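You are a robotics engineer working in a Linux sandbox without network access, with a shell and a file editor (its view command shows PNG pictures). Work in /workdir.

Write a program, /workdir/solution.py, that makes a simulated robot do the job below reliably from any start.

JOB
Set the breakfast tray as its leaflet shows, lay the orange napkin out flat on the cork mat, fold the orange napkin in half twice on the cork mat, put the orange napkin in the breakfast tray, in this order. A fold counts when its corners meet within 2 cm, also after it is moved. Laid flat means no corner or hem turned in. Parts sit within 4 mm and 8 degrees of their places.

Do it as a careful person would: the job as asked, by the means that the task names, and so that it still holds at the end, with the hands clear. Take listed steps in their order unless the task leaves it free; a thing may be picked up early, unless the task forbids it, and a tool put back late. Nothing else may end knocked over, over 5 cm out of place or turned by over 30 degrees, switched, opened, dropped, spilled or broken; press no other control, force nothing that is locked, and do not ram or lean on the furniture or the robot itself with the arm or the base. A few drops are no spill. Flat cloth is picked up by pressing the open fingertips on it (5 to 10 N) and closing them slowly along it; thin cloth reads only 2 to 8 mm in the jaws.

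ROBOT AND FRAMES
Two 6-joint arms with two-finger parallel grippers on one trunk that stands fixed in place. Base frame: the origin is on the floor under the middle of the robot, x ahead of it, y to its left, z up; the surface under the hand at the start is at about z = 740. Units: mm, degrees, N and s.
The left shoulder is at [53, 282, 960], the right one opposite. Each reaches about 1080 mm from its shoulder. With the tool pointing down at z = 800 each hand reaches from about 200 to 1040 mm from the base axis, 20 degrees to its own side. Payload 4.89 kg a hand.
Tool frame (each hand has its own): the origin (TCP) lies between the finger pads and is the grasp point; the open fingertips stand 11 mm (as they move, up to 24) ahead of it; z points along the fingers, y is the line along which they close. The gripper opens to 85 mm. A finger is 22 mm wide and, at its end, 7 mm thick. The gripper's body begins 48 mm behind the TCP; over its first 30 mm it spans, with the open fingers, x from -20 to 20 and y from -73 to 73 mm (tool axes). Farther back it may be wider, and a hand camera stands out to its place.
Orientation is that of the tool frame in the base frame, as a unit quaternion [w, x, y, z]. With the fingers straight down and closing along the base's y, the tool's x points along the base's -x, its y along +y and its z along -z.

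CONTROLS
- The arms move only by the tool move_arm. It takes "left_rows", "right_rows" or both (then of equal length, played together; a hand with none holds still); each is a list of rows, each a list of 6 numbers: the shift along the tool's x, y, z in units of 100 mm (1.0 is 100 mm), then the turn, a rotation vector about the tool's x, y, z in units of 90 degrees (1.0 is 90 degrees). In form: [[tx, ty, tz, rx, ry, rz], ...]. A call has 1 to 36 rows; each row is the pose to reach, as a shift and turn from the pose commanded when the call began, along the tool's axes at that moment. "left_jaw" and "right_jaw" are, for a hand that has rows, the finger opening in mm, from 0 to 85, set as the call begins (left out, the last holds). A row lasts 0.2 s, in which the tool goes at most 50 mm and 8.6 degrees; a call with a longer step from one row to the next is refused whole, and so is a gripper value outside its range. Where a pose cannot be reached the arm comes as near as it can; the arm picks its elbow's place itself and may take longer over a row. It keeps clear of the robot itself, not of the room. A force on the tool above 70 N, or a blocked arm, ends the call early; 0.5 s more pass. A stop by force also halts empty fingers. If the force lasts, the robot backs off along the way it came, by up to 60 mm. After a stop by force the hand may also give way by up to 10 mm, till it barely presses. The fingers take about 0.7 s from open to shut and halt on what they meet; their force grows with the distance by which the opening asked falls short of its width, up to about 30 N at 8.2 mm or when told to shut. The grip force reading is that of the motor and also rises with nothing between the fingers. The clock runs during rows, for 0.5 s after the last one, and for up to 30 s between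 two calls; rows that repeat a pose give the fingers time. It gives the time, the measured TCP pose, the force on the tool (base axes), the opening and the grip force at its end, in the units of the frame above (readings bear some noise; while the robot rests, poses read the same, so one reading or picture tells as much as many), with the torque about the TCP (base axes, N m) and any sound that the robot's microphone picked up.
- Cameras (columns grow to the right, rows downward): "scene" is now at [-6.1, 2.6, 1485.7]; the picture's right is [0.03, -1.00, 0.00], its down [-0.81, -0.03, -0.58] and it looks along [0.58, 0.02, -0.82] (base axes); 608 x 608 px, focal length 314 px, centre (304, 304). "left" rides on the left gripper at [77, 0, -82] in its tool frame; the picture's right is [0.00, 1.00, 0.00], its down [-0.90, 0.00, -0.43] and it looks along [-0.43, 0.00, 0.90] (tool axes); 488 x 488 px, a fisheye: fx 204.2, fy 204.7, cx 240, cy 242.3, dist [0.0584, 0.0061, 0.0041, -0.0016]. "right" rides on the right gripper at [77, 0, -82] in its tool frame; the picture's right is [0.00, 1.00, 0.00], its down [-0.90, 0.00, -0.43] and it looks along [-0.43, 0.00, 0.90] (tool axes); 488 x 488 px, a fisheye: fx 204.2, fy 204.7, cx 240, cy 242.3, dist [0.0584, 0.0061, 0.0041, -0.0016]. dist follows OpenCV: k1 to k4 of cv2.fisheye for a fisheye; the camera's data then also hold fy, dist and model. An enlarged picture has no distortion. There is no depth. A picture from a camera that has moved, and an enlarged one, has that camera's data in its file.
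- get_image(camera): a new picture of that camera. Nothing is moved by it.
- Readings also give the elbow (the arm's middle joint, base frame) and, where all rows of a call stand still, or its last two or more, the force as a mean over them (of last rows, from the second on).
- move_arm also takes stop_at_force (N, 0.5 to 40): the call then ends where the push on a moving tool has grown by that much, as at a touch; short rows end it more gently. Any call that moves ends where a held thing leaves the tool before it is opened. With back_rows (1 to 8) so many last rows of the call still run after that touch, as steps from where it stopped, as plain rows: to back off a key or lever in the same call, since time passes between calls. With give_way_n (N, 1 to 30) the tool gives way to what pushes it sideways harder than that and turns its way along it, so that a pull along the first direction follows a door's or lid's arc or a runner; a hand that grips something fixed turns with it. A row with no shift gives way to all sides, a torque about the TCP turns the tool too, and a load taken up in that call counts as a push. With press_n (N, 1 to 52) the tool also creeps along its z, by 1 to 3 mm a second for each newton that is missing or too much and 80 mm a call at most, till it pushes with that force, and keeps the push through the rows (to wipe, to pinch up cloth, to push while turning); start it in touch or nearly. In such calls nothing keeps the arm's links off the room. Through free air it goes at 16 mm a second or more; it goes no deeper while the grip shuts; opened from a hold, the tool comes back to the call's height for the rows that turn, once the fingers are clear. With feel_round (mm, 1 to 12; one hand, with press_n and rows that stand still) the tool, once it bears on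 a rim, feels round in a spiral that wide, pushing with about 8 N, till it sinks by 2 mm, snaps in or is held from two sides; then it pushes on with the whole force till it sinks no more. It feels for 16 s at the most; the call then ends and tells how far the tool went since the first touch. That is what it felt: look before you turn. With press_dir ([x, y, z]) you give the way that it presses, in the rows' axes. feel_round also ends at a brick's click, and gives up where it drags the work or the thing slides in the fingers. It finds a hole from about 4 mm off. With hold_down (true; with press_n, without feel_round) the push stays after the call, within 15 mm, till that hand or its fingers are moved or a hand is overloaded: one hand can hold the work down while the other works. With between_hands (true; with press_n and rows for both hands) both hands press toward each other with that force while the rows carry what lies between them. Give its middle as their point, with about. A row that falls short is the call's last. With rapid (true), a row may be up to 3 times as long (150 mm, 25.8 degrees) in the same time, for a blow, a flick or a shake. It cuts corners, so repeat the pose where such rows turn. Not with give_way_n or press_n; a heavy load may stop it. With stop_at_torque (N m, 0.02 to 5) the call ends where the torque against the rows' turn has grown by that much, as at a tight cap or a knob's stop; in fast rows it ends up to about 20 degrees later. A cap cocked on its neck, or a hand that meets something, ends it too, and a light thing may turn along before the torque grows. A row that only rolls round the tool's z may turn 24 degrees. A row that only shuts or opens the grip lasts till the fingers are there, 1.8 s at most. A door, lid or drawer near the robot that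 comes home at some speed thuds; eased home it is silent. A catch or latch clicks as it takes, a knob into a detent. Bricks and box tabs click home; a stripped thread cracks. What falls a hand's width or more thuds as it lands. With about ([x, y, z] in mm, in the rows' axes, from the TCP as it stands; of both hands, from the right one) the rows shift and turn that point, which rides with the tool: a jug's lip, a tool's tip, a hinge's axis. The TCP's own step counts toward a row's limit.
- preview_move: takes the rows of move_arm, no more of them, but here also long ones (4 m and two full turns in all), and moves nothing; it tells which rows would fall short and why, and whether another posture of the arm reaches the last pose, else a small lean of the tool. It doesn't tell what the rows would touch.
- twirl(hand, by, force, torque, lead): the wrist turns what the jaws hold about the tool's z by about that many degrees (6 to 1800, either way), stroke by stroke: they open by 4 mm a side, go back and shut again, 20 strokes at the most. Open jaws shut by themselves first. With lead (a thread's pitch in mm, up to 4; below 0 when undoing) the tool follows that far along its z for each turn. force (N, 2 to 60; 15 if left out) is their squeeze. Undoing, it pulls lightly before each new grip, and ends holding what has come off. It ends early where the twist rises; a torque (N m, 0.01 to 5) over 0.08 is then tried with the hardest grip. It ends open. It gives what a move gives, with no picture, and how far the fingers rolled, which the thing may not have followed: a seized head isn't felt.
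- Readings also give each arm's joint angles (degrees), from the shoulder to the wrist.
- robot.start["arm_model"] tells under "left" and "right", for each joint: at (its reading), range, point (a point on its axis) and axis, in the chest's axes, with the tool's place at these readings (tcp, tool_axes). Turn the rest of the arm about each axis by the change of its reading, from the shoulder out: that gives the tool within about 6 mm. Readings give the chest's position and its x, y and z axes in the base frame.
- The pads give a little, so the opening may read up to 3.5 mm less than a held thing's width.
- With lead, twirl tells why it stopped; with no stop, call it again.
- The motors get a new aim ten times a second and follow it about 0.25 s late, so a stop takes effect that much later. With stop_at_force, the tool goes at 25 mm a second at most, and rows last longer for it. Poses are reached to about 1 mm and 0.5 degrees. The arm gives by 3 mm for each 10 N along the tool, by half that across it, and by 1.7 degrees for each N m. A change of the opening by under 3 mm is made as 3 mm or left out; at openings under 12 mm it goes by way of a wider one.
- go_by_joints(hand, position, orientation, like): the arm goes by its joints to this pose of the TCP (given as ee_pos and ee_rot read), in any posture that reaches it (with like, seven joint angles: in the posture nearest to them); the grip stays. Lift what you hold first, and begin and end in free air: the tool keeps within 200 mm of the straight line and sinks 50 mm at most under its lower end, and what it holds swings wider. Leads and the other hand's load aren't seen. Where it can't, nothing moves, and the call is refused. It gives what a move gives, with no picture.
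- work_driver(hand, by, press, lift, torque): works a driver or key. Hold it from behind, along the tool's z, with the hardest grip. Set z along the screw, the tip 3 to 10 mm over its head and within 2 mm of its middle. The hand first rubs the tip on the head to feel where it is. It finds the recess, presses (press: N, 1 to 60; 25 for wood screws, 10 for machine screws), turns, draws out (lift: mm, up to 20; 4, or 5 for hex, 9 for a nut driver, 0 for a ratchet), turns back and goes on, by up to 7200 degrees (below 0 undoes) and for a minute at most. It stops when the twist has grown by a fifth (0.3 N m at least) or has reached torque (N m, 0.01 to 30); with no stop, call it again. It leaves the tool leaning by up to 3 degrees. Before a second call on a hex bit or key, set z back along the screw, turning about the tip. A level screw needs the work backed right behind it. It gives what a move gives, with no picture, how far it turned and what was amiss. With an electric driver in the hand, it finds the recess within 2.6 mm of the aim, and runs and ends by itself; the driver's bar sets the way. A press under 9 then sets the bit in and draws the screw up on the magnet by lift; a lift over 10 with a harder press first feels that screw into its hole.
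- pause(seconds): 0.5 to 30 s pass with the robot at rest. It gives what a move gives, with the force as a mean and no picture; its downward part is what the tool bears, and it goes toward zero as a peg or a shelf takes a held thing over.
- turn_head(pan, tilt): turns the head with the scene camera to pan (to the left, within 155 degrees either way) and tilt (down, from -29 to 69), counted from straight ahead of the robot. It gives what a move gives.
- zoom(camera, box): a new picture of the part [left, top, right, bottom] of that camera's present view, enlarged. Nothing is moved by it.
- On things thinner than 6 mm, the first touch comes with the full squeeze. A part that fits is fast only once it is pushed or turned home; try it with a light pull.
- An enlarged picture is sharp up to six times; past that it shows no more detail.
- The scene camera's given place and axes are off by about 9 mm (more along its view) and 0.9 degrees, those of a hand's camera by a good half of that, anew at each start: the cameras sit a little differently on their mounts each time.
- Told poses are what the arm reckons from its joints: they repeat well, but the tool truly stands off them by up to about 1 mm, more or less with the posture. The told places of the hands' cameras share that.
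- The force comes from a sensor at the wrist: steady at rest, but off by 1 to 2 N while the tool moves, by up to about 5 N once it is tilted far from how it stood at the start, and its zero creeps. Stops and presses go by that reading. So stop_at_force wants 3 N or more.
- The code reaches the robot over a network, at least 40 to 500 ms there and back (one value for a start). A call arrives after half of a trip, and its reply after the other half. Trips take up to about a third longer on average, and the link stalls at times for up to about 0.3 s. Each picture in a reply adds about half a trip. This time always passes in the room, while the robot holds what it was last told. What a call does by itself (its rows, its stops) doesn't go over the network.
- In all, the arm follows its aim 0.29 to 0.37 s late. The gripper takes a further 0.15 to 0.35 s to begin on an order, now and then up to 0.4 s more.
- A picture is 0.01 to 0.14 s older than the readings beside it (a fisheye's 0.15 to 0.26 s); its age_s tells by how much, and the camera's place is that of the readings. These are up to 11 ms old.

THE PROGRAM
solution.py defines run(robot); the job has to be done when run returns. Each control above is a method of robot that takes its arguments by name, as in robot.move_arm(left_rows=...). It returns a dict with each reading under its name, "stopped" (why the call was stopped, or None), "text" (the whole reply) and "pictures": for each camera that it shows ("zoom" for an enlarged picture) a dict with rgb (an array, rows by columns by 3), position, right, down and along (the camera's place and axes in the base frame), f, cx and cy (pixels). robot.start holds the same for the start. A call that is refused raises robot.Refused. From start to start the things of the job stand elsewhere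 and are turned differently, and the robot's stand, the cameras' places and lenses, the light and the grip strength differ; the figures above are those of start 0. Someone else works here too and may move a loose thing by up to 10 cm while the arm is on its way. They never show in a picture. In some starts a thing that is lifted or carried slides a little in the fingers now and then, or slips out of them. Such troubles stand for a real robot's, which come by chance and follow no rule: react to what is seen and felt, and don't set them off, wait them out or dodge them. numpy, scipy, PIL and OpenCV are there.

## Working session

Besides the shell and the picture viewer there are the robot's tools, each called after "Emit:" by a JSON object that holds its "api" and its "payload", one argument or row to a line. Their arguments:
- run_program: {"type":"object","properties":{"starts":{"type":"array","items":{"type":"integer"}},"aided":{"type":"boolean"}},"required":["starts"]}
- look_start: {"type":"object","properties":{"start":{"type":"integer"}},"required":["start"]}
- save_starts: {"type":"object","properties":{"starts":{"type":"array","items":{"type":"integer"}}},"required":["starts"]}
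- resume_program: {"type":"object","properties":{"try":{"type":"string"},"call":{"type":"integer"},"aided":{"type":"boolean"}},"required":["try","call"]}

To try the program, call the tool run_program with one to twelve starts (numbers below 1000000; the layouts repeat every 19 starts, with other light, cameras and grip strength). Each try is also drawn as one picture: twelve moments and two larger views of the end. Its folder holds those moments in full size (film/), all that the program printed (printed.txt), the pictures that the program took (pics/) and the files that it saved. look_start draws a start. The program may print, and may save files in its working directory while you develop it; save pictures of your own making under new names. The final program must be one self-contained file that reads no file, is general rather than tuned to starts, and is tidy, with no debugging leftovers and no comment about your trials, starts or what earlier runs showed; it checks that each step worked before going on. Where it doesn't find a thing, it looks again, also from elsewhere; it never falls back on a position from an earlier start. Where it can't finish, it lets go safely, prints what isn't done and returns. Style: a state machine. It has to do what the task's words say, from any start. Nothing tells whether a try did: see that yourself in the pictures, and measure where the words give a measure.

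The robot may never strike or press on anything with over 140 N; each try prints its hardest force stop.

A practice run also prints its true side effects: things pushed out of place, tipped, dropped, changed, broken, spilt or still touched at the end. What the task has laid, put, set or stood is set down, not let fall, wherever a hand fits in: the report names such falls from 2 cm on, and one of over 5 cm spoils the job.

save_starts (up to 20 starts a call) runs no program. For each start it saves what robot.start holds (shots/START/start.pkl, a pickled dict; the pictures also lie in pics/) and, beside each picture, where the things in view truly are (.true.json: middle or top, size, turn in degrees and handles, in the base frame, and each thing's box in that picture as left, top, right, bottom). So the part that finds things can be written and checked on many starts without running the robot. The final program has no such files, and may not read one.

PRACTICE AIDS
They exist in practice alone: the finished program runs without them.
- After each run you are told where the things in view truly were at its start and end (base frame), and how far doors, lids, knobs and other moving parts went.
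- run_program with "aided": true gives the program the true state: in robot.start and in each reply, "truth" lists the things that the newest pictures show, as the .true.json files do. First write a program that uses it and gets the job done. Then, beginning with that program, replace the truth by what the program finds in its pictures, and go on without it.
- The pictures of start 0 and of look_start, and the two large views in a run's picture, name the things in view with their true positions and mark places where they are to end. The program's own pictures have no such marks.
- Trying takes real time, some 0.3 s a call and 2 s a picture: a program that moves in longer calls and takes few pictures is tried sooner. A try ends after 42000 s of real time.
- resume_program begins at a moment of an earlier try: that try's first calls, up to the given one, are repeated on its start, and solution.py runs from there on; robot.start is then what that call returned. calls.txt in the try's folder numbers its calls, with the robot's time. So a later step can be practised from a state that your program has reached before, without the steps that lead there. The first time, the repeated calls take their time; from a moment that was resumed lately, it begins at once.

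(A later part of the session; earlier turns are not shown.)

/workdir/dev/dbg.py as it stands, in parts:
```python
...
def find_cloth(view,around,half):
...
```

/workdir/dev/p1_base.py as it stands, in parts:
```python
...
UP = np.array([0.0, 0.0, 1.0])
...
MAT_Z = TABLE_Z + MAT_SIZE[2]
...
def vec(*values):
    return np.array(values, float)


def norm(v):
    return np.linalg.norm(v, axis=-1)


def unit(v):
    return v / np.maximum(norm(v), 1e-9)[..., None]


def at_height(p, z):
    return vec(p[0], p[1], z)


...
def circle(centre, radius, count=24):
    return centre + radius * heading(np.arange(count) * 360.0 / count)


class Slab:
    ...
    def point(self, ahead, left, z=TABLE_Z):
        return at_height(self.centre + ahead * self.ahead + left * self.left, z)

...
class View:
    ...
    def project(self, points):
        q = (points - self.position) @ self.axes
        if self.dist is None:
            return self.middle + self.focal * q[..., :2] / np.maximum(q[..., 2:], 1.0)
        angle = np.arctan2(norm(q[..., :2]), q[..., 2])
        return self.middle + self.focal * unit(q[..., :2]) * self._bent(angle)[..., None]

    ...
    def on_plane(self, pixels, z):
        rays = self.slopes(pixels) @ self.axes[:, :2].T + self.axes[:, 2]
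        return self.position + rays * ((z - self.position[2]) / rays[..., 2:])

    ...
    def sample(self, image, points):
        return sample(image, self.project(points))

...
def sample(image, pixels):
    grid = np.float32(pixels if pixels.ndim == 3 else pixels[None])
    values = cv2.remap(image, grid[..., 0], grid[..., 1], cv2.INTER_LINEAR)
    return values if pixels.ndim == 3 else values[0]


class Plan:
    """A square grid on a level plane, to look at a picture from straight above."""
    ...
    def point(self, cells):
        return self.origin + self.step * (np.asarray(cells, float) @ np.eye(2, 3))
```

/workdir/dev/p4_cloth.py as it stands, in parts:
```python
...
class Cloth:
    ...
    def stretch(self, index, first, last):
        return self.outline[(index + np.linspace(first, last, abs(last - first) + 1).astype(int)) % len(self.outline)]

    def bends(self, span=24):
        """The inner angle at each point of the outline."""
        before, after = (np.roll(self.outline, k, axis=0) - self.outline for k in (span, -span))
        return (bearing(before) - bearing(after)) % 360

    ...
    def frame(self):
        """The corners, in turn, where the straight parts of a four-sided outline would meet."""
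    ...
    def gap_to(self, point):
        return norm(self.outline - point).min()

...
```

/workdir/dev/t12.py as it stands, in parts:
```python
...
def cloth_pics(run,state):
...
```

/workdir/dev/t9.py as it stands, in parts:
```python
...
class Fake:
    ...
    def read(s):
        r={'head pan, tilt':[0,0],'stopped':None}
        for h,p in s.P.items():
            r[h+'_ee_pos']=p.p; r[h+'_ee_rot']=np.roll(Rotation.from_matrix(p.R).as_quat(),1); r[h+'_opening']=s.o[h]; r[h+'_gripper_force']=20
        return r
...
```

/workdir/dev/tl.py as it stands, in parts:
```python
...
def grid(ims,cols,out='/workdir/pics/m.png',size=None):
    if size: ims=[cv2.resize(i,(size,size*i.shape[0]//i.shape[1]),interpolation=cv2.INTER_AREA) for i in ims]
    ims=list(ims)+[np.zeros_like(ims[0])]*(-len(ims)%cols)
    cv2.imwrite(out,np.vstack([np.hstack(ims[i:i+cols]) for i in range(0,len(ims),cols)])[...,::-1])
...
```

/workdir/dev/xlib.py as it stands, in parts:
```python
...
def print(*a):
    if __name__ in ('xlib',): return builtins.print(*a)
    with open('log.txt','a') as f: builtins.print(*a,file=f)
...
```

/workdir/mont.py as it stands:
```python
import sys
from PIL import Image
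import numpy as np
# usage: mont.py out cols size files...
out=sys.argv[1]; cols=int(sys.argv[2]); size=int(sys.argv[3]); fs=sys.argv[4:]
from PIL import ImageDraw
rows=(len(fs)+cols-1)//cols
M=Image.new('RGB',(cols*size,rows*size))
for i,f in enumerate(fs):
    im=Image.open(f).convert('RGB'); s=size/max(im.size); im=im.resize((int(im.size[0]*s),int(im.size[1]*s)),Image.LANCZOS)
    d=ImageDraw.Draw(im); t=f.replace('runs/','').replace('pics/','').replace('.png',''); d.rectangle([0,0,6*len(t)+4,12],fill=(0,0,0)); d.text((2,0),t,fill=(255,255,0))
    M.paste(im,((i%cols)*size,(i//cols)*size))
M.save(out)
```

View /workdir/pics/m.png

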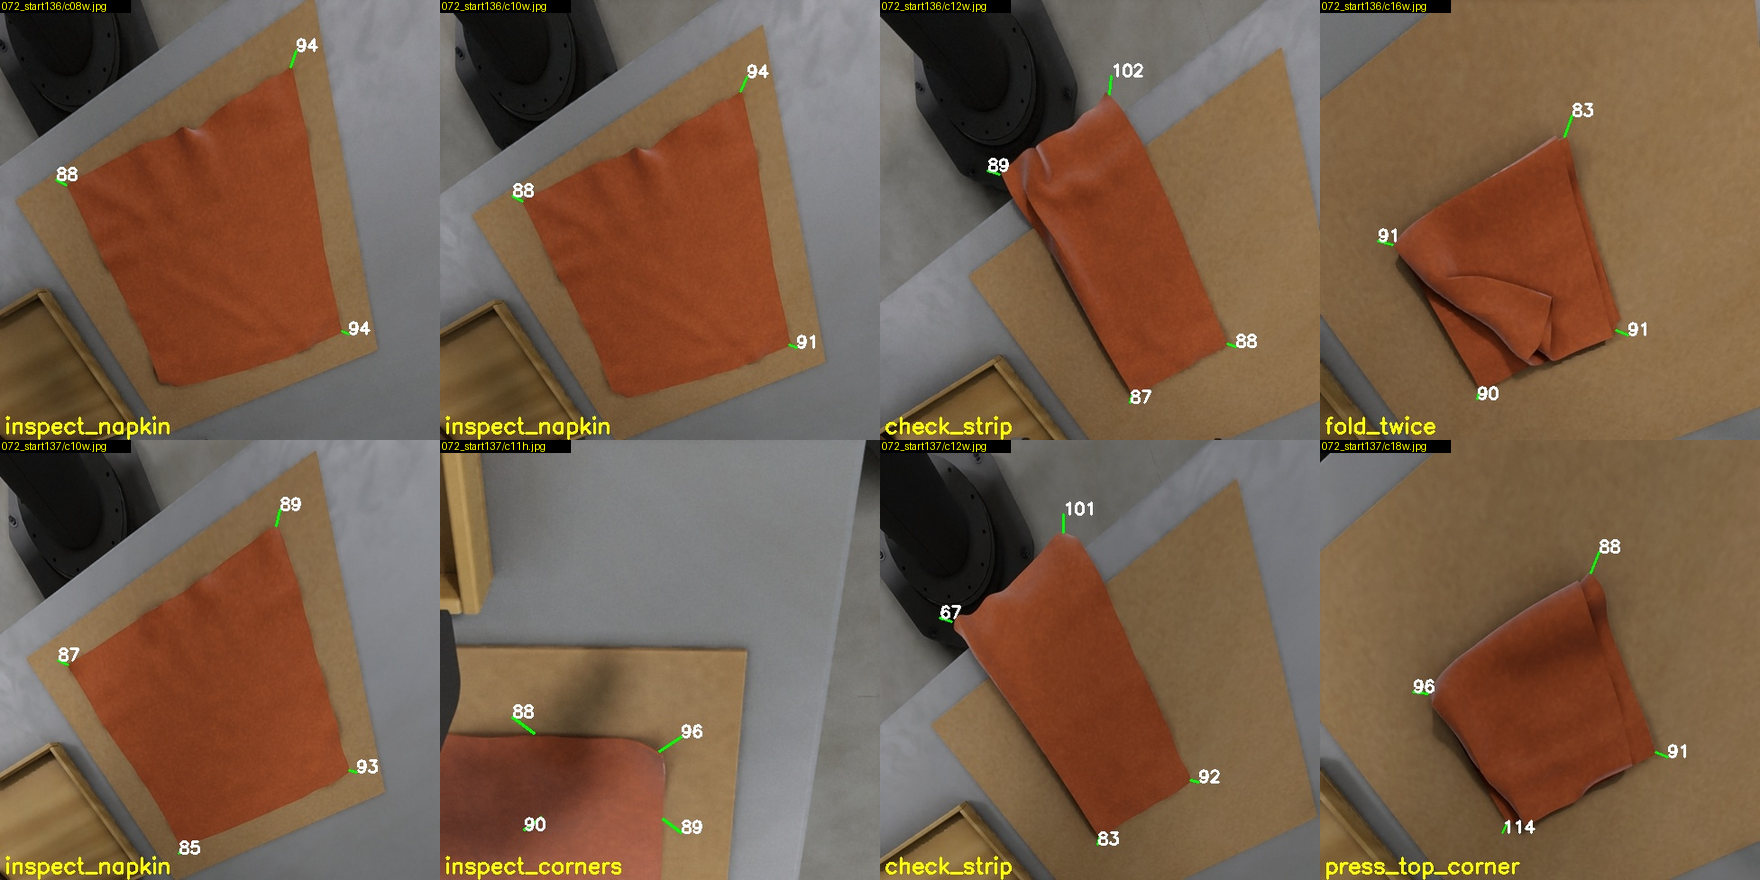

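```bash
cd /workdir && cat cu.py; for s in 136 137; do echo == $s; grep "STATE\|nap \[" runs/072_start$s/log.txt | sed -n '/STATE take_heap/,/STATE fold_twice/p' | cut -c1-120 | awk '/STATE/{print; n=0; next} {print}' | tail -n 75; done
```

```text
import glob,re,sys,json,pickle,numpy as np,os
for run in sys.argv[1:]:
  for d in sorted(glob.glob('runs/%s_*'%run)):
    if not os.path.exists(d+'/cal.pkl'): continue
    L=open(d+'/log.txt').read().split('\n'); st=prev=''; nap=None; out=[]
    m=pickle.load(open(d+'/cal.pkl','rb'))[1]; a=np.radians(m[2]); R=np.array([[np.cos(a),np.sin(a),0],[-np.sin(a),np.cos(a),0],[0,0,1]])
    for l in L:
        if l.startswith('STATE'): prev,st=st,l.split()[1]
        elif l.startswith('     nap'): nap=np.array(json.loads(l[9:l.rindex(']')+1]))+.5; op=l[l.rindex(']')+1:].split()[0]
        elif l.startswith('RESULT inspect') and prev in('slide_back','inspect_corners'):
            c=(nap-[m[0],m[1],744])@R.T; o=[np.argmax((c-c.mean(0))[:,:2]@v) for v in ((1,-1),(1,1),(-1,1),(-1,-1))]; c=c[o]
            z=c[:,0]+1j*c[:,1]; S=146*np.array([1-1j,1+1j,-1+1j,-1-1j]); w=np.ones(4)
            for _ in range(20):
                zc,sc=np.average(z,weights=w),np.average(S,weights=w); r=np.sum(w*(z-zc)*np.conj(S-sc)); r/=abs(r); e=abs(z-zc-r*(S-sc)); w=1/(e**2+9)
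            g=re.search(r'gaps \[(.*?)\]',l).group(1).split()
            out.append(' '.join('%d:%2d/%-2d'%(o[k],e[k],c[k,2]) for k in range(4))+' op%s v%.0f'%(op,max(map(float,g))))
        elif l.startswith('GAPS') and out: out[-1]+=' '+l[16:].strip()
        elif l.startswith('RESULT press_top') or l.startswith('RESULT check_served') or l.startswith('RESULT fold_twice'):
            D=np.linalg.norm(nap[:,None]-nap[None],axis=2).max(); out[-1]+=' >%.0f'%D
    if out: print(d[5:8],d.split('start')[1].ljust(3),'\n        '.join(out))
== 136
     nap [[609, 129, 757], [693, 207, 743], [681, 311, 745], [669, 225, 744]] 0.32 776.0
STATE take_edge
     nap [[608, 129, 757], [693, 207, 743], [681, 311, 745], [669, 225, 744]] 0.32 776.0
     nap [[610, 125, 750], [693, 207, 743], [681, 311, 745], [669, 225, 744]] 0.32 776.0
     nap [[626, 137, 760], [692, 207, 743], [681, 312, 744], [669, 225, 744]] 0.31 780.0
     nap [[631, 143, 766], [692, 206, 743], [681, 312, 744], [669, 225, 744]] 0.3 780.0
     nap [[629, 145, 770], [691, 205, 743], [681, 312, 744], [669, 225, 744]] 0.3 780.0
STATE draw_out
     nap [[654, 144, 954], [651, 149, 795], [687, 290, 744], [633, 137, 747]] 0.17 997.0
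     nap [[712, -38, 1078], [676, -31, 915], [662, 6, 778], [688, -68, 869]] 0.13 1120.0
     nap [[706, 326, 753], [682, 192, 758], [660, 59, 744], [689, 139, 745]] 0.35 798.0
     nap [[700, 428, 756], [686, 296, 745], [677, 151, 744], [696, 244, 745]] 0.42 782.0
     nap [[699, 428, 756], [686, 296, 745], [677, 152, 744], [697, 244, 745]] 0.42 782.0
STATE take_edge
     nap [[699, 428, 756], [686, 296, 745], [677, 151, 744], [697, 244, 745]] 0.42 782.0
     nap [[698, 428, 759], [684, 294, 745], [691, 164, 744], [695, 245, 745]] 0.38 782.0
     nap [[697, 427, 759], [683, 294, 745], [694, 167, 744], [694, 245, 745]] 0.38 783.0
     nap [[698, 427, 758], [683, 294, 746], [697, 169, 744], [694, 245, 753]] 0.39 782.0
STATE lay_across
     nap [[700, 426, 906], [671, 294, 892], [717, 195, 864], [599, 335, 741]] 0.25 919.0
     nap [[596, 247, 973], [515, 140, 965], [524, 37, 955], [506, 197, 779]] 0.21 1009.0
     nap [[612, 274, 974], [527, 151, 994], [524, 19, 954], [514, 199, 793]] 0.24 1009.0
     nap [[869, 200, 755], [783, 82, 765], [761, -65, 743], [600, 181, 746]] 0.58 782.0
     nap [[896, 188, 754], [811, 74, 751], [783, -76, 743], [623, 172, 746]] 0.59 768.0
     nap [[887, 175, 772], [816, 68, 746], [783, -77, 743], [624, 172, 746]] 0.6 772.0
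STATE inspect_napkin
     nap [[887, 174, 772], [816, 68, 746], [781, -77, 743], [624, 172, 746]] 0.6 772.0
STATE take_sides
     nap [[886, 175, 772], [816, 68, 746], [781, -77, 743], [624, 172, 746]] 0.6 772.0
     nap [[872, 175, 777], [816, 68, 746], [781, -77, 743], [624, 173, 746]] 0.6 777.0
     nap [[847, 157, 759], [810, 61, 745], [792, -68, 744], [636, 182, 746]] 0.56 773.0
     nap [[843, 151, 759], [806, 55, 745], [796, -66, 744], [641, 183, 746]] 0.53 773.0
     nap [[843, 151, 760], [806, 54, 747], [795, -66, 743], [643, 186, 745]] 0.53 773.0
STATE spread
     nap [[762, 106, 776], [847, 15, 752], [822, -49, 848], [671, 201, 846]] 0.23 905.0
     nap [[754, 252, 754], [754, -14, 799], [754, -22, 933], [747, 266, 930]] 0.11 988.0
     nap [[759, 249, 760], [754, -14, 798], [758, -23, 930], [758, 270, 930]] 0.08 988.0
     nap [[709, 247, 744], [657, -20, 744], [512, -23, 765], [510, 270, 763]] 0.63 822.0
     nap [[678, 249, 744], [626, -19, 744], [456, -22, 705], [453, 269, 704]] 0.71 763.0
     nap [[665, 257, 744], [626, -19, 744], [435, -37, 720], [495, 232, 624]] 0.67 762.0
     nap [[665, 257, 744], [626, -19, 744], [436, -37, 720], [499, 231, 624]] 0.66 762.0
     nap [[665, 257, 744], [626, -19, 744], [436, -37, 720], [500, 231, 624]] 0.66 762.0
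     nap [[664, 252, 744], [621, -20, 744], [485, -11, 599], [484, 260, 622]] 0.58 752.0
     nap [[664, 252, 744], [621, -20, 744], [478, -11, 599], [487, 260, 622]] 0.58 752.0
STATE slide_back
     nap [[664, 252, 744], [621, -20, 744], [478, -11, 599], [486, 260, 622]] 0.58 752.0
     nap [[664, 252, 744], [621, -20, 744], [477, -11, 599], [487, 260, 622]] 0.58 752.0
     nap [[852, 272, 744], [809, -6, 744], [539, 4, 744], [559, 281, 746]] 0.95 757.0
STATE inspect_napkin
STATE inspect_corners
     nap [[853, 272, 744], [814, -5, 744], [539, 4, 744], [559, 281, 746]] 0.95 754.0
     nap [[853, 272, 744], [814, -5, 743], [539, 4, 744], [559, 281, 746]] 0.95 754.0
     nap [[853, 272, 744], [814, -5, 744], [539, 4, 744], [559, 281, 746]] 0.95 754.0
STATE inspect_napkin
STATE inspect_corners
STATE fold_once
     nap [[853, 272, 744], [814, -5, 744], [539, 4, 744], [560, 281, 746]] 0.95 753.0
     nap [[855, 260, 744], [819, 6, 744], [538, 15, 744], [559, 274, 746]] 0.9 756.0
     nap [[856, 256, 744], [818, 9, 744], [537, 22, 744], [559, 273, 746]] 0.87 756.0
     nap [[854, 256, 744], [817, 9, 744], [536, 25, 744], [557, 263, 746]] 0.86 771.0
     nap [[846, 199, 744], [819, 60, 744], [541, 74, 744], [556, 204, 745]] 0.49 847.0
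     nap [[755, 251, 760], [735, 250, 773], [458, 244, 772], [468, 256, 782]] 0.11 906.0
     nap [[756, 211, 746], [741, 191, 749], [459, 191, 733], [464, 190, 738]] 0.45 782.0
     nap [[756, 182, 746], [739, 165, 748], [458, 160, 726], [462, 162, 734]] 0.47 766.0
STATE check_strip
     nap [[756, 182, 747], [739, 165, 749], [466, 161, 717], [463, 163, 733]] 0.47 772.0
     nap [[756, 182, 747], [739, 165, 749], [467, 161, 716], [465, 165, 730]] 0.48 769.0
     nap [[756, 182, 747], [739, 165, 749], [467, 161, 717], [464, 165, 730]] 0.48 769.0
STATE scoop_end
     nap [[756, 182, 747], [739, 165, 749], [458, 158, 748], [466, 166, 750]] 0.48 765.0
     nap [[756, 182, 747], [739, 165, 749], [458, 158, 747], [465, 166, 749]] 0.48 766.0
     nap [[756, 182, 747], [739, 165, 749], [458, 157, 746], [465, 166, 748]] 0.48 766.0
     nap [[756, 182, 747], [739, 165, 749], [458, 157, 747], [465, 167, 749]] 0.48 767.0
     nap [[756, 182, 747], [739, 165, 749], [465, 159, 758], [471, 167, 758]] 0.48 770.0
STATE fold_twice
== 137
     nap [[602, 339, 740], [640, 170, 747], [588, 356, 766], [631, 291, 752]] 0.34 786.0
     nap [[602, 340, 741], [640, 170, 747], [589, 361, 768], [631, 292, 752]] 0.35 786.0
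STATE take_edge
     nap [[602, 340, 741], [640, 169, 747], [589, 362, 768], [631, 292, 752]] 0.35 785.0
     nap [[602, 340, 741], [640, 169, 747], [591, 359, 761], [631, 292, 752]] 0.35 785.0
     nap [[602, 340, 741], [651, 183, 748], [592, 359, 762], [635, 289, 760]] 0.33 786.0
     nap [[602, 340, 741], [652, 185, 748], [592, 360, 761], [635, 289, 760]] 0.33 785.0
     nap [[602, 340, 741], [657, 189, 746], [592, 360, 761], [634, 290, 760]] 0.33 785.0
STATE draw_out
     nap [[617, 210, 744], [663, 203, 948], [684, 170, 770], [624, 262, 744]] 0.15 997.0
     nap [[685, -62, 866], [714, -27, 1067], [743, -10, 888], [646, 22, 780]] 0.15 1119.0
     nap [[634, 120, 745], [627, 330, 745], [726, 182, 744], [624, 69, 749]] 0.37 788.0
     nap [[588, 209, 746], [600, 430, 754], [744, 325, 742], [586, 120, 749]] 0.54 777.0
     nap [[587, 209, 746], [600, 430, 754], [744, 326, 742], [586, 120, 749]] 0.54 777.0
STATE take_edge
     nap [[587, 209, 746], [600, 430, 754], [744, 326, 742], [584, 121, 752]] 0.54 777.0
     nap [[587, 211, 755], [600, 430, 754], [748, 333, 742], [596, 133, 752]] 0.54 775.0
     nap [[584, 210, 749], [600, 430, 754], [750, 336, 741], [596, 131, 750]] 0.55 775.0
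     nap [[584, 210, 754], [601, 430, 754], [750, 335, 741], [593, 128, 750]] 0.55 774.0
STATE lay_across
     nap [[584, 213, 905], [600, 431, 891], [625, 309, 754], [605, 145, 864]] 0.33 922.0
     nap [[452, 30, 987], [495, 230, 973], [488, 114, 833], [455, -42, 958]] 0.31 1009.0
     nap [[440, 143, 812], [496, 251, 982], [494, 109, 872], [461, -61, 950]] 0.33 1010.0
     nap [[512, 135, 744], [765, 248, 758], [663, 109, 744], [712, -73, 749]] 0.61 781.0
     nap [[542, 137, 744], [797, 249, 763], [679, 106, 744], [742, -74, 751]] 0.6 764.0
     nap [[542, 136, 744], [800, 203, 766], [679, 99, 744], [745, -75, 751]] 0.6 766.0
     nap [[542, 136, 744], [801, 202, 765], [679, 99, 744], [745, -75, 751]] 0.61 765.0
STATE inspect_napkin
     nap [[542, 136, 744], [801, 203, 766], [679, 99, 744], [744, -76, 750]] 0.61 766.0
     nap [[542, 136, 744], [801, 202, 766], [679, 99, 744], [744, -76, 750]] 0.61 766.0
STATE take_sides
     nap [[542, 135, 744], [801, 202, 766], [679, 99, 744], [744, -75, 752]] 0.61 766.0
     nap [[553, 146, 744], [787, 194, 764], [679, 99, 744], [757, -62, 755]] 0.58 766.0
     nap [[557, 147, 744], [784, 192, 763], [678, 99, 744], [762, -52, 758]] 0.56 766.0
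     nap [[558, 148, 744], [784, 193, 763], [678, 99, 744], [758, -56, 755]] 0.55 770.0
STATE spread
     nap [[588, 171, 847], [727, 142, 759], [689, 22, 744], [763, -50, 869]] 0.3 905.0
     nap [[699, 266, 933], [714, 253, 753], [710, -20, 766], [691, -9, 954]] 0.1 988.0
     nap [[704, 274, 932], [717, 251, 755], [709, -19, 767], [688, -12, 952]] 0.09 988.0
     nap [[456, 273, 767], [661, 262, 744], [646, -23, 747], [450, -15, 782]] 0.68 822.0
     nap [[405, 273, 707], [629, 262, 744], [614, -24, 747], [394, -15, 723]] 0.75 763.0
     nap [[459, 228, 630], [613, 268, 744], [614, -24, 747], [395, -21, 727]] 0.69 763.0
     nap [[447, 230, 627], [613, 268, 744], [614, -24, 747], [395, -21, 728]] 0.69 763.0
     nap [[449, 230, 627], [613, 268, 744], [614, -24, 747], [395, -21, 728]] 0.69 763.0
     nap [[431, 256, 624], [611, 266, 744], [610, -24, 747], [428, -24, 627]] 0.62 749.0
     nap [[440, 256, 624], [611, 266, 744], [610, -24, 747], [424, -24, 628]] 0.61 749.0
STATE slide_back
     nap [[440, 256, 624], [611, 266, 744], [610, -24, 747], [425, -24, 628]] 0.61 750.0
     nap [[442, 256, 624], [611, 266, 744], [610, -24, 747], [425, -24, 628]] 0.61 750.0
     nap [[506, 263, 744], [796, 272, 744], [796, -21, 747], [508, -18, 755]] 0.98 755.0
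STATE inspect_napkin
STATE inspect_corners
     nap [[506, 263, 744], [796, 272, 744], [796, -21, 747], [503, -21, 746]] 0.99 753.0
     nap [[506, 263, 744], [796, 272, 744], [796, -21, 747], [503, -21, 743]] 0.99 753.0
     nap [[506, 263, 744], [796, 272, 744], [796, -21, 747], [505, -20, 751]] 0.98 753.0
STATE inspect_napkin
STATE inspect_corners
STATE fold_once
     nap [[506, 263, 744], [796, 272, 744], [796, -21, 747], [505, -20, 752]] 0.99 752.0
     nap [[505, 255, 744], [799, 259, 744], [798, -7, 747], [503, -5, 751]] 0.9 756.0
     nap [[506, 253, 744], [800, 256, 744], [797, -4, 747], [503, -2, 751]] 0.89 757.0
     nap [[505, 249, 744], [797, 255, 744], [792, -4, 747], [499, 3, 752]] 0.88 771.0
     nap [[504, 194, 744], [796, 202, 744], [790, 49, 747], [499, 54, 752]] 0.5 850.0
     nap [[421, 237, 764], [707, 246, 761], [701, 242, 761], [407, 236, 774]] 0.07 908.0
     nap [[418, 202, 728], [707, 211, 744], [699, 203, 744], [410, 181, 723]] 0.47 784.0
     nap [[420, 171, 726], [707, 181, 744], [698, 177, 744], [420, 150, 712]] 0.49 763.0
STATE check_strip
     nap [[420, 173, 729], [707, 181, 744], [698, 177, 744], [426, 154, 712]] 0.5 757.0
STATE scoop_end
     nap [[416, 168, 750], [707, 181, 744], [698, 177, 744], [415, 148, 750]] 0.5 772.0
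     nap [[416, 168, 749], [707, 181, 744], [698, 177, 744], [415, 147, 750]] 0.5 773.0
     nap [[416, 168, 748], [707, 181, 744], [698, 177, 744], [415, 147, 749]] 0.5 772.0
     nap [[416, 168, 747], [707, 181, 744], [698, 177, 744], [415, 147, 748]] 0.5 772.0
     nap [[417, 169, 750], [707, 180, 744], [698, 177, 744], [434, 143, 743]] 0.49 768.0
STATE fold_twice
```

```bash
cd /workdir && ls runs | cut -d_ -f1 | uniq | tr '\n' ' '; echo; python3 cu.py 053 058; cat f2.py | head -40; cat lagt.py
```

```text
002 003 004 005 006 007 008 009 010 011 012 013 014 015 016 017 018 019 020 021 022 023 024 025 026 027 028 029 030 031 032 033 034 035 036 037 038 039 040 041 042 043 044 045 046 047 048 049 050 051 052 053 054 055 056 057 058 067 068 069 070 071 072 x058 
053 76  3: 5/2  0: 4/2  1: 1/1  2:10/2  op0.95 v12 >8 >16
053 77  3: 5/9  0: 2/3  1: 6/1  2: 0/3  op0.98 v5 >9 >9
053 78  3: 4/7  2: 0/6  1:13/0  0: 0/0  op0.98 v9 >11 >11
053 80  2: 0/8  1: 6/0  0:12/0  3: 1/0  op0.97 v8 >15 >11
053 85  0: 0/13 1: 3/1  2: 4/0  3: 4/0  op0.97 v8 >8 >12
053 86  3: 8/4  0: 1/17 1:11/4  2: 2/0  op0.96 v7
        3: 5/3  0: 1/16 1:10/5  2: 1/0  op0.97 v6 >13 >9
053 87  2: 4/2  1: 1/0  0: 7/0  3: 0/0  op0.97 v10 >11 >13
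053 90  1: 2/0  0: 4/0  3: 7/0  2: 2/0  op0.97 v12 >18 >17
053 91  2: 1/0  1: 0/0  0: 3/0  3: 6/0  op0.98 v8 >14 >17
053 93  2: 1/8  1: 2/2  0: 8/1  3: 2/3  op0.97 v14 >12 >15
058 121 3: 5/0  2: 0/3  1:10/0  0: 2/0  op0.99 v11 >11 >11
058 122 2:27/0  1:99/1  0: 0/10 3:33/1  op0.82 v14
        2:29/0  1:96/1  0: 0/17 3:37/2  op0.82 v15
        2:31/0  1:93/1  0: 0/16 3:42/2  op0.82 v14
        2: 1/0  1:16/0  0:11/5  3: 2/2  op0.96 v16 >12 >19
058 123 2: 1/0  3: 2/0  0: 3/13 1: 7/0  op0.98 v9 >9 >14
058 124 1: 2/0  0: 4/0  3: 7/0  2: 2/11 op0.98 v10 >16 >14
058 125 2: 3/1  1:28/24 0:19/1  3: 1/0  op0.94 v18
        2: 1/2  1:27/24 0:14/1  3: 1/0  op0.96 v17 >13 >12
058 126 1: 7/0  0: 5/3  3: 7/8  2: 8/1  op0.95 v14 >12 >14
058 127 2: 1/5  3: 0/2  0: 5/5  1:10/17 op0.97 v6 >44 >42
058 128 1: 3/1  2: 1/0  3: 1/3  0: 7/6  op0.96 v12 >27 >21
058 131 2: 3/0  1: 1/0  0: 2/0  3: 9/3  op0.96 v7 >9 >10
058 132 1:28/0  0: 1/0  3:11/14 2: 4/0  op0.97 v24
        1:27/0  0: 1/0  3:11/12 2: 3/0  op0.97 v23
        1:26/0  0: 1/0  3:11/12 2: 3/0  op0.97 v23 >26 >24
import glob,re,sys,json,pickle,numpy as np,subprocess
fs=[]
for d in sorted(glob.glob('runs/%s_*'%sys.argv[1])):
    L=open(d+'/log.txt').read().split('\n'); st=''; nap=None
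    if not any('STATE fold_twice' in l for l in L): continue
    m=pickle.load(open(d+'/cal.pkl','rb'))[1]; a=np.radians(m[2]); R=np.array([[np.cos(a),np.sin(a),0],[-np.sin(a),np.cos(a),0],[0,0,1]]); order=None
    def show(tag):
        c=(nap-[m[0],m[1],744])@R.T; c=c[order]; D=np.linalg.norm(c[:,None]-c[None],axis=2).max(); D2=np.linalg.norm((c[:,None]-c[None])[...,:2],axis=2).max()
        print(d[-2:],tag.ljust(11),*['(%d,%d,%d)'%tuple(np.round(p-([c[0,0],c[0,1],0] if i else 0))) for i,p in enumerate(c)],'max %.0f/%.0f'%(D,D2) if D<99 else '')
    for i,l in enumerate(L+['STATE end']):
        if l.startswith('STATE'):
            if st in('check_strip','fold_twice','check_served') or (len(sys.argv)>2 and st in('scoop_end','sweep_end')): show(st)
            st=l.split()[1]
            if st=='fold_once':
                c=(nap-[m[0],m[1],744])@R.T; order=[np.argmax(c[:,0]*p+c[:,1]*q) for p,q in ((1,-1),(1,1),(-1,1),(-1,-1))]
        elif l.startswith('     nap'): nap=np.array(json.loads(l[9:l.rindex(']')+1]))+.5
        elif '-> cloth' in l and st in('check_strip','fold_twice','check_served'):
            n=int(l.split()[2]); fs+=sum([glob.glob('%s/c%02d?.jpg'%(d,k)) for k in ({'check_strip':[n],'fold_twice':[n-2,n-1,n,n+1],'check_served':[n]}[st])],[])
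subprocess.run(['python3','mont.py','pics/m.png','6','250']+fs)
import glob,re,sys,json,pickle,numpy as np,os
np.set_printoptions(precision=0,suppress=True,linewidth=200); A=[]
for run in sys.argv[1:]:
  for d in sorted(glob.glob('runs/%s_*'%run)):
    if not os.path.exists(d+'/cal.pkl'): continue
    L=open(d+'/log.txt').read().split('\n'); st=''; rows={}
    m=pickle.load(open(d+'/cal.pkl','rb'))[1]; a=np.radians(m[2]); R=np.array([[np.cos(a),np.sin(a),0],[-np.sin(a),np.cos(a),0],[0,0,1]])
    for l in L:
        if l.startswith('STATE'):
            st=l.split()[1]
            if st=='fold_once': c=(nap-[m[0],m[1],744])@R.T; order=[np.argmax(c[:,0]*p+c[:,1]*q) for p,q in ((1,-1),(1,1),(-1,1),(-1,-1))]
        elif l.startswith('     nap'): nap=np.array(json.loads(l[9:l.rindex(']')+1]))+.5
        elif '-> cloth' in l and st in('fold_twice','press_top_corner','check_served'):
            P=np.array([p for p,_ in eval(l[l.index('['):])]); c=nap[order]; tip=c[:2,:2].mean(0)
            P=P[np.linalg.norm(P-tip,axis=1)>60]; D=np.linalg.norm(P-tip,axis=1)
            ang=[]
            far=P[np.argmax(D)]; b0=np.arctan2(*(tip-far)[::-1])
            if D.max()<180: S=P.mean(0); b0=np.arctan2(*(tip-S)[::-1])
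            b=b0-np.pi/4; Q=np.array([[np.cos(b),np.sin(b),0],[-np.sin(b),np.cos(b),0],[0,0,1]])
            rows[st]=((c-c[0])@Q.T)[1:].ravel()
    if 'check_served' in rows:
        f=rows.get('press_top_corner',rows['fold_twice']); s=rows['check_served']; A.append(np.r_[f,s]); print(d[5:8],d.split('start')[1].ljust(3),f,s,(s-f)[3:5])
A=np.array(A); print('median',np.median(A,0).reshape(2,9)); print('sd',A.std(0).reshape(2,9))
```

```bash
cd /workdir && cat dev/tl.py dev/t12.py; ls runs/072_start136/pics | tail -12; ls runs/053_start76/pics | wc -l; sed -n 1,60p dev/t9.py
```

```text
import pickle,time,glob,json,sys,os
for f in sorted(glob.glob('/workdir/dev/p[1-8]_*.py')): exec(compile(open(f).read(),f,'exec'))
np.set_printoptions(precision=1, suppress=True, linewidth=200)
def T(truth,n,key='centre'): return next(t for t in truth if t['name']==n and key in t)
def loadpic(f):
    p={k:(np.array(v) if isinstance(v,list) else v) for k,v in json.load(open(f[:-4]+'.json')).items()}; p['rgb']=cv2.imread(f)[...,::-1].copy(); return p
def grid(ims,cols,out='/workdir/pics/m.png',size=None):
    if size: ims=[cv2.resize(i,(size,size*i.shape[0]//i.shape[1]),interpolation=cv2.INTER_AREA) for i in ims]
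    ims=list(ims)+[np.zeros_like(ims[0])]*(-len(ims)%cols)
    cv2.imwrite(out,np.vstack([np.hstack(ims[i:i+cols]) for i in range(0,len(ims),cols)])[...,::-1])
def pics_after(d,state):
    fs=sorted(glob.glob(d+'/pics/*.png')); fs=[f for f in fs if not os.path.basename(f).startswith('000')]
    L=open(d+'/log.txt').read().split('\n'); import re
    return [(fs[int(re.search(r'PIC(\d+)',L[i+1]).group(1))-1],L[i-1]) for i in range(len(L)-1) if L[i]=='STATE '+state and 'PIC' in L[i+1]]
exec(open('/workdir/dev/tl.py').read())
import re
def cloth_pics(run,state):
    for d in sorted(glob.glob('/workdir/runs/%s_*'%run)):
        if not os.path.exists(d+'/cal.pkl'): continue
        L=open(d+'/log.txt').read().split('\n'); e,m,t=pickle.load(open(d+'/cal.pkl','rb'))
        fs=[f for f in sorted(glob.glob(d+'/pics/*.png')) if not os.path.basename(f).startswith('000')]; st=''; nap=None; op=0
        for i,l in enumerate(L):
            if l.startswith('STATE'): st=l.split()[1]
            elif l.startswith('     nap'): nap=np.array(json.loads(l[9:l.rindex(']')+1]),float); op=float(l.split()[-2])
            elif 'PIC' in l: k=int(re.search(r'PIC(\d+)',l).group(1)); cam=re.search(r'camera=(\w+)',l).group(1); n=int(l[3:].split()[0])
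            elif '-> cloth' in l and st in state:
                f=fs[k-1:k]
                if f: yield d[-2:]+':'+l.split()[2],View(loadpic(f[0]),e[cam]),Slab(MAT_SIZE,*m),nap,op,st
if __name__=='__main__' and sys.argv[0].endswith('t12.py'):
  ims=[]
  for name,v,mat,nap,op,st in cloth_pics('045',['inspect_napkin']):
    if op<.9: continue
    cl=find_cloth(v,mat.point(0,0,MAT_Z),325); f=cl.frame(); g=[cl.gap_to(p) for p in f]; c=f[np.argmax(g)]
    P=Plan(c+20*unit(cl.centre-c),48,.4); im=v.sample(v.rgb,P.points).copy(); px=lambda p:tuple(np.int32((p-P.origin)[:2]/.4).tolist())
    for p in cl.outline[::4]: cv2.circle(im,px(p),1,(255,255,255),-1)
    cv2.circle(im,px(c),3,(0,0,255),-1)
    for p in nap: cv2.circle(im,px(v.on_plane(v.project(p),MAT_Z)),3,(0,255,0),-1)
    cv2.putText(im,name+' %d z%d'%(max(g),nap[np.argmin(norm(nap-c))][2]-744),(3,15),0,.5,(0,0,0),2); ims.append(im)
  grid(ims,6)
305_zoom.json
305_zoom.png
306_zoom.json
306_zoom.png
309_right.json
309_right.png
310_zoom.json
310_zoom.png
322_zoom.json
322_zoom.png
323_zoom.json
323_zoom.png
154
exec(open('/workdir/dev/tl.py').read())
class Fake:
    def __init__(s):
        s.P={h:Pose(vec(600,300*SIDE[h],1050),tool_down(0)) for h in SIDE}; s.o=dict.fromkeys(SIDE,85.); s.start=s.read(); s.bad=0; s.lean=0
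    def read(s):
        r={'head pan, tilt':[0,0],'stopped':None}
        for h,p in s.P.items():
            r[h+'_ee_pos']=p.p; r[h+'_ee_rot']=np.roll(Rotation.from_matrix(p.R).as_quat(),1); r[h+'_opening']=s.o[h]; r[h+'_gripper_force']=20
        return r
    def move_arm(s,**k):
        for h in SIDE:
            if h+'_rows' in k:
                p=last=s.P[h]
                for r in np.array(k[h+'_rows']):
                    q=Pose(p.p+p.R@r[:3]*100,p.R@Rotation.from_rotvec(r[3:]*np.pi/2).as_matrix())
                    assert norm(q.p-last.p)<50.01 and turn_between(q,last)<8.6
                    s.bad+=not reaches(h,q); (reaches(h,q) or print('\n   ',joint_angles(h,q),end='')); last=q; s.lean=max(s.lean,np.degrees(np.arccos(min(1,-q.R[2,2]))))
                s.P[h]=q
                if h+'_jaw' in k: s.o[h]=max(2,k[h+'_jaw'])
        return s.read()
MATS=set()
for s in range(19):
    tr=json.load(open(glob.glob(f'/workdir/shots/{s}/pics/*scene.true.json')[0])); tr=tr if isinstance(tr,list) else tr.get('things',tr)
    m=next(t for t in tr if t['name']=='cork mat'); c=m.get('centre') or m.get('top'); MATS.add((int(c[0]),int(c[1]),-45*(s==14))); print(s,c[:2],end=';')
MATS=sorted(MATS)
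def rect(c,a,b,yaw): return Cloth(np.array([Slab((1,1,1),c[0],c[1],yaw).point(i*a/2,j*b/2,MAT_Z) for i,j in ((1,1),(-1,1),(-1,-1),(1,-1))]))
for m in MATS:
    f=Fake(); j=NapkinServing(Body(f)); j.mat=Slab(MAT_SIZE,*m); j.tray=Slab(TRAY_SIZE,*j.mat.point(25,-385)[:2],m[2]); j.facing=.7*m[2]; print(m)
    _lay=j.lay
    def lay(*a,**k): print(' [',j.mat.local(a[0]).round(),a[1]-m[2],end=']'); return _lay(*a,**k)
    j.lay=lay; _w=j.watch
    class V: pass
    j.body.zoom=lambda *a:None
    shape=[None]
    def find_cloth(v,c,h): return shape[0](c)
    j.cloth=rect(j.mat.point(0,300),150,150,0); last=[0]
    def way(): return wayv[0]
    wayv=[0]
    def lay2(*a,**k): wayv[0]=a[1]; return lay(*a,**k)
    j.lay=lay2
    sq=lambda c:rect(c,292,292,m[2])
    for st,w in (('take_heap',0),('draw_out',lambda c:rect(c,130,130,way()+45)),('take_edge',0),('draw_out',lambda c:rect(c,150,150,way()+45)),('take_edge',0),
        ('lay_across',lambda c:rect(c,170,170,way()+45)),('take_next_edge',0),('lay_across',lambda c:rect(c,220,292,way())),('inspect_napkin',lambda c:rect(c,220,292,way())),('take_sides',0),
        ('spread',lambda c:rect(j.mat.point(-140,0),180,292,m[2])),('slide_back',0),('inspect_napkin',sq),('fold_once',0),('check_strip',lambda c:rect(c,150,292,way())),('NEXT',0),('fold_twice',lambda c:rect(c,146,146,way())),('serve',0),('check_served',lambda c:rect(c,146,146,m[2]))):
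        shape[0]=w; f.bad=f.lean=0; t0=time.time(); print(' ',st[-6:],end=''); n=(n if st=='NEXT' else getattr(j,st))(); print('>'+n.__name__[:5] if st=='check_strip' else '',end=''); print('','BAD%d'%f.bad if f.bad else '','lean%d'%f.lean if f.lean>1 else '','%.0fs'%(time.time()-t0) if time.time()-t0>1 else '',end=';')
    print()
```

```bash
cd /workdir && cat > dev/t25.py <<'P'
exec(open('/workdir/dev/t12.py').read())
def line(side):
    dx,dy,x,y=cv2.fitLine(np.float32(side[:,:2]),cv2.DIST_L1,0,.01,.01).ravel(); return vec(-dy,dx,dy*x-dx*y)
def local(cl,c,a,b):
    i=int(np.argmax(cl.outline@unit(c-cl.centre)))
    p=np.cross(line(cl.stretch(i,-a,-b)),line(cl.stretch(i,a,b))); return at_height(p/p[2],MAT_Z)
rows=[];ims=[]
for run in ('053','058','072'):
  for name,v,mat,nap,op,st in cloth_pics(run,['inspect_napkin']):
    if op<.88: continue
    cl=find_cloth(v,mat.point(0,0,MAT_Z),325); f=cl.frame()
    for c in f:
        t=nap[np.argmin(norm(nap-c))]+.5; i=int(np.argmax(cl.outline@unit(c-cl.centre)))
        app=v.on_plane(v.project(t),MAT_Z); inside=cl.gap_to(app)*(1 if cv2.pointPolygonTest(np.float32(cl.outline[:,:2]),tuple(app[:2]),False)>0 else -1)
        u=unit(c-cl.centre); d=cl.outline@u; wid=[np.ptp(cl.outline[d>d.max()-k]@np.cross(UP,u)) for k in (3,6)]
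        L=mat.local(c); pos=('F' if L[0]>0 else 'N')+('L' if L[1]>0 else 'R')
        rows.append((run+name,pos,cl.gap_to(c),cl.gap_to(local(cl,c,25,70)),cl.bends(14)[np.arange(i-15,i+15)%len(d)].min(),*wid,(cl.outline[i]-app)@u,t[2]-744.5))
        P=Plan(c-20*u,48,.5); im=v.sample(v.rgb,P.points).copy(); px=lambda p:tuple(np.int32((p-P.origin)[:2]/.5).tolist())
        cv2.circle(im,px(c),3,(0,0,255),-1); cv2.circle(im,px(app),3,(0,255,0),-1)
        cv2.putText(im,'%s %s z%d'%(name,pos,t[2]-744),(3,15),0,.5,(0,0,0),2); ims.append(im)
sel=[k for k,r in enumerate(rows) if r[3]>5.5 or r[7]>4 or r[2]>11]
sel.sort(key=lambda k:-rows[k][3])
print(len(rows),'gap local bend w3 w6 hidden z')
for k in sel: r=rows[k]; print(*r[:2],np.round(r[2:]).astype(int))
grid([ims[k] for k in sel[:45]],9)
P
python3 dev/t25.py
```

```text
180 gap local bend w3 w6 hidden z
07235:14 NL [ 12  17 130  31  37   8   0]
07236:10 FR [ 11  15 134  31  40  11   0]
07235:12 NL [ 11  15 131  28  35   4   0]
05825:10 FL [ 18  14 118  14  20  -2  24]
07236:8 FR [ 12  12 128  26  36  12   0]
05832:12 FR [ 24  11 129  39  48  12   0]
05832:16 FR [ 23  10 130  37  46  13   0]
05378:9 NL [  9   9 126  13  24  -2   0]
05832:14 FR [ 23   9 130  39  47  13   0]
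07234:14 FR [  4   9 110   9  17  -1   0]
05825:12 FL [ 17   9 113  14  19  -2  24]
05832:14 FL [ 11   9 112  10  18  -2   0]
07233:8 NR [  8   8 126  12  24   0   0]
05821:9 FR [ 11   8 145  23  33   2   0]
05832:12 FL [ 10   8 116  11  20  -2   0]
07233:10 NR [  8   8 119  12  20  -1   0]
05831:8 FL [  7   8 107  10  16  -3   0]
05832:16 FL [ 11   8 115  10  18  -2   0]
05821:9 NR [  4   7 116  13  19  -1   0]
05827:17 FR [  6   7 103   9  16   1   5]
07238:13 NR [  6   7 117  11  18   0   0]
05824:10 FR [  9   7 115  13  20  -3   0]
05831:8 NL [  2   7 100   8  15  -2   0]
05824:10 FL [ 10   6 119  13  20  -1   0]
07234:12 FR [  7   6 118  12  20  -2   0]
07217:16 NL [  6   6 101   7  14  -1   0]
05390:8 NL [  3   6 123  15  23  -1   0]
05380:8 FL [  8   6 113  11  19  -3   0]
05825:10 NL [  4   6 110   9  17  -1   1]
05825:10 FR [  7   6 111  10  18  -1   1]
07234:14 FL [  8   6 110  11  19  -3   0]
07235:8 FL [ 19   5 132  24  34   7  12]
07234:12 FL [ 15   4 112  12  19  -2   0]
05826:18 FR [ 14   4 122  16  23   0   0]
07234:11 FL [ 13   4 105   9  17  -2   0]
05390:8 FR [ 12   3 121  11  20   0   0]
05376:9 FR [ 12   3 104   9  17  -2   2]
05393:8 FL [ 14   3 104  11  18  -1   2]
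05822:15 FR [ 12   2 111  10  17  -1   0]
07238:9 NR [  2   2 102   8  16  12  13]
07233:10 FL [ 11   2 115  14  19  -1   0]
05828:8 FR [ 12   2 104   9  16   0   1]
07238:9 FR [ 16   1 107  15  22  -1  10]
07236:10 FL [ 12   1 100   9  15  -3   0]
05822:15 FL [ 16   1 114  13  22  -1   0]
07236:8 FL [13  0 92  7 13 -2  0]
```

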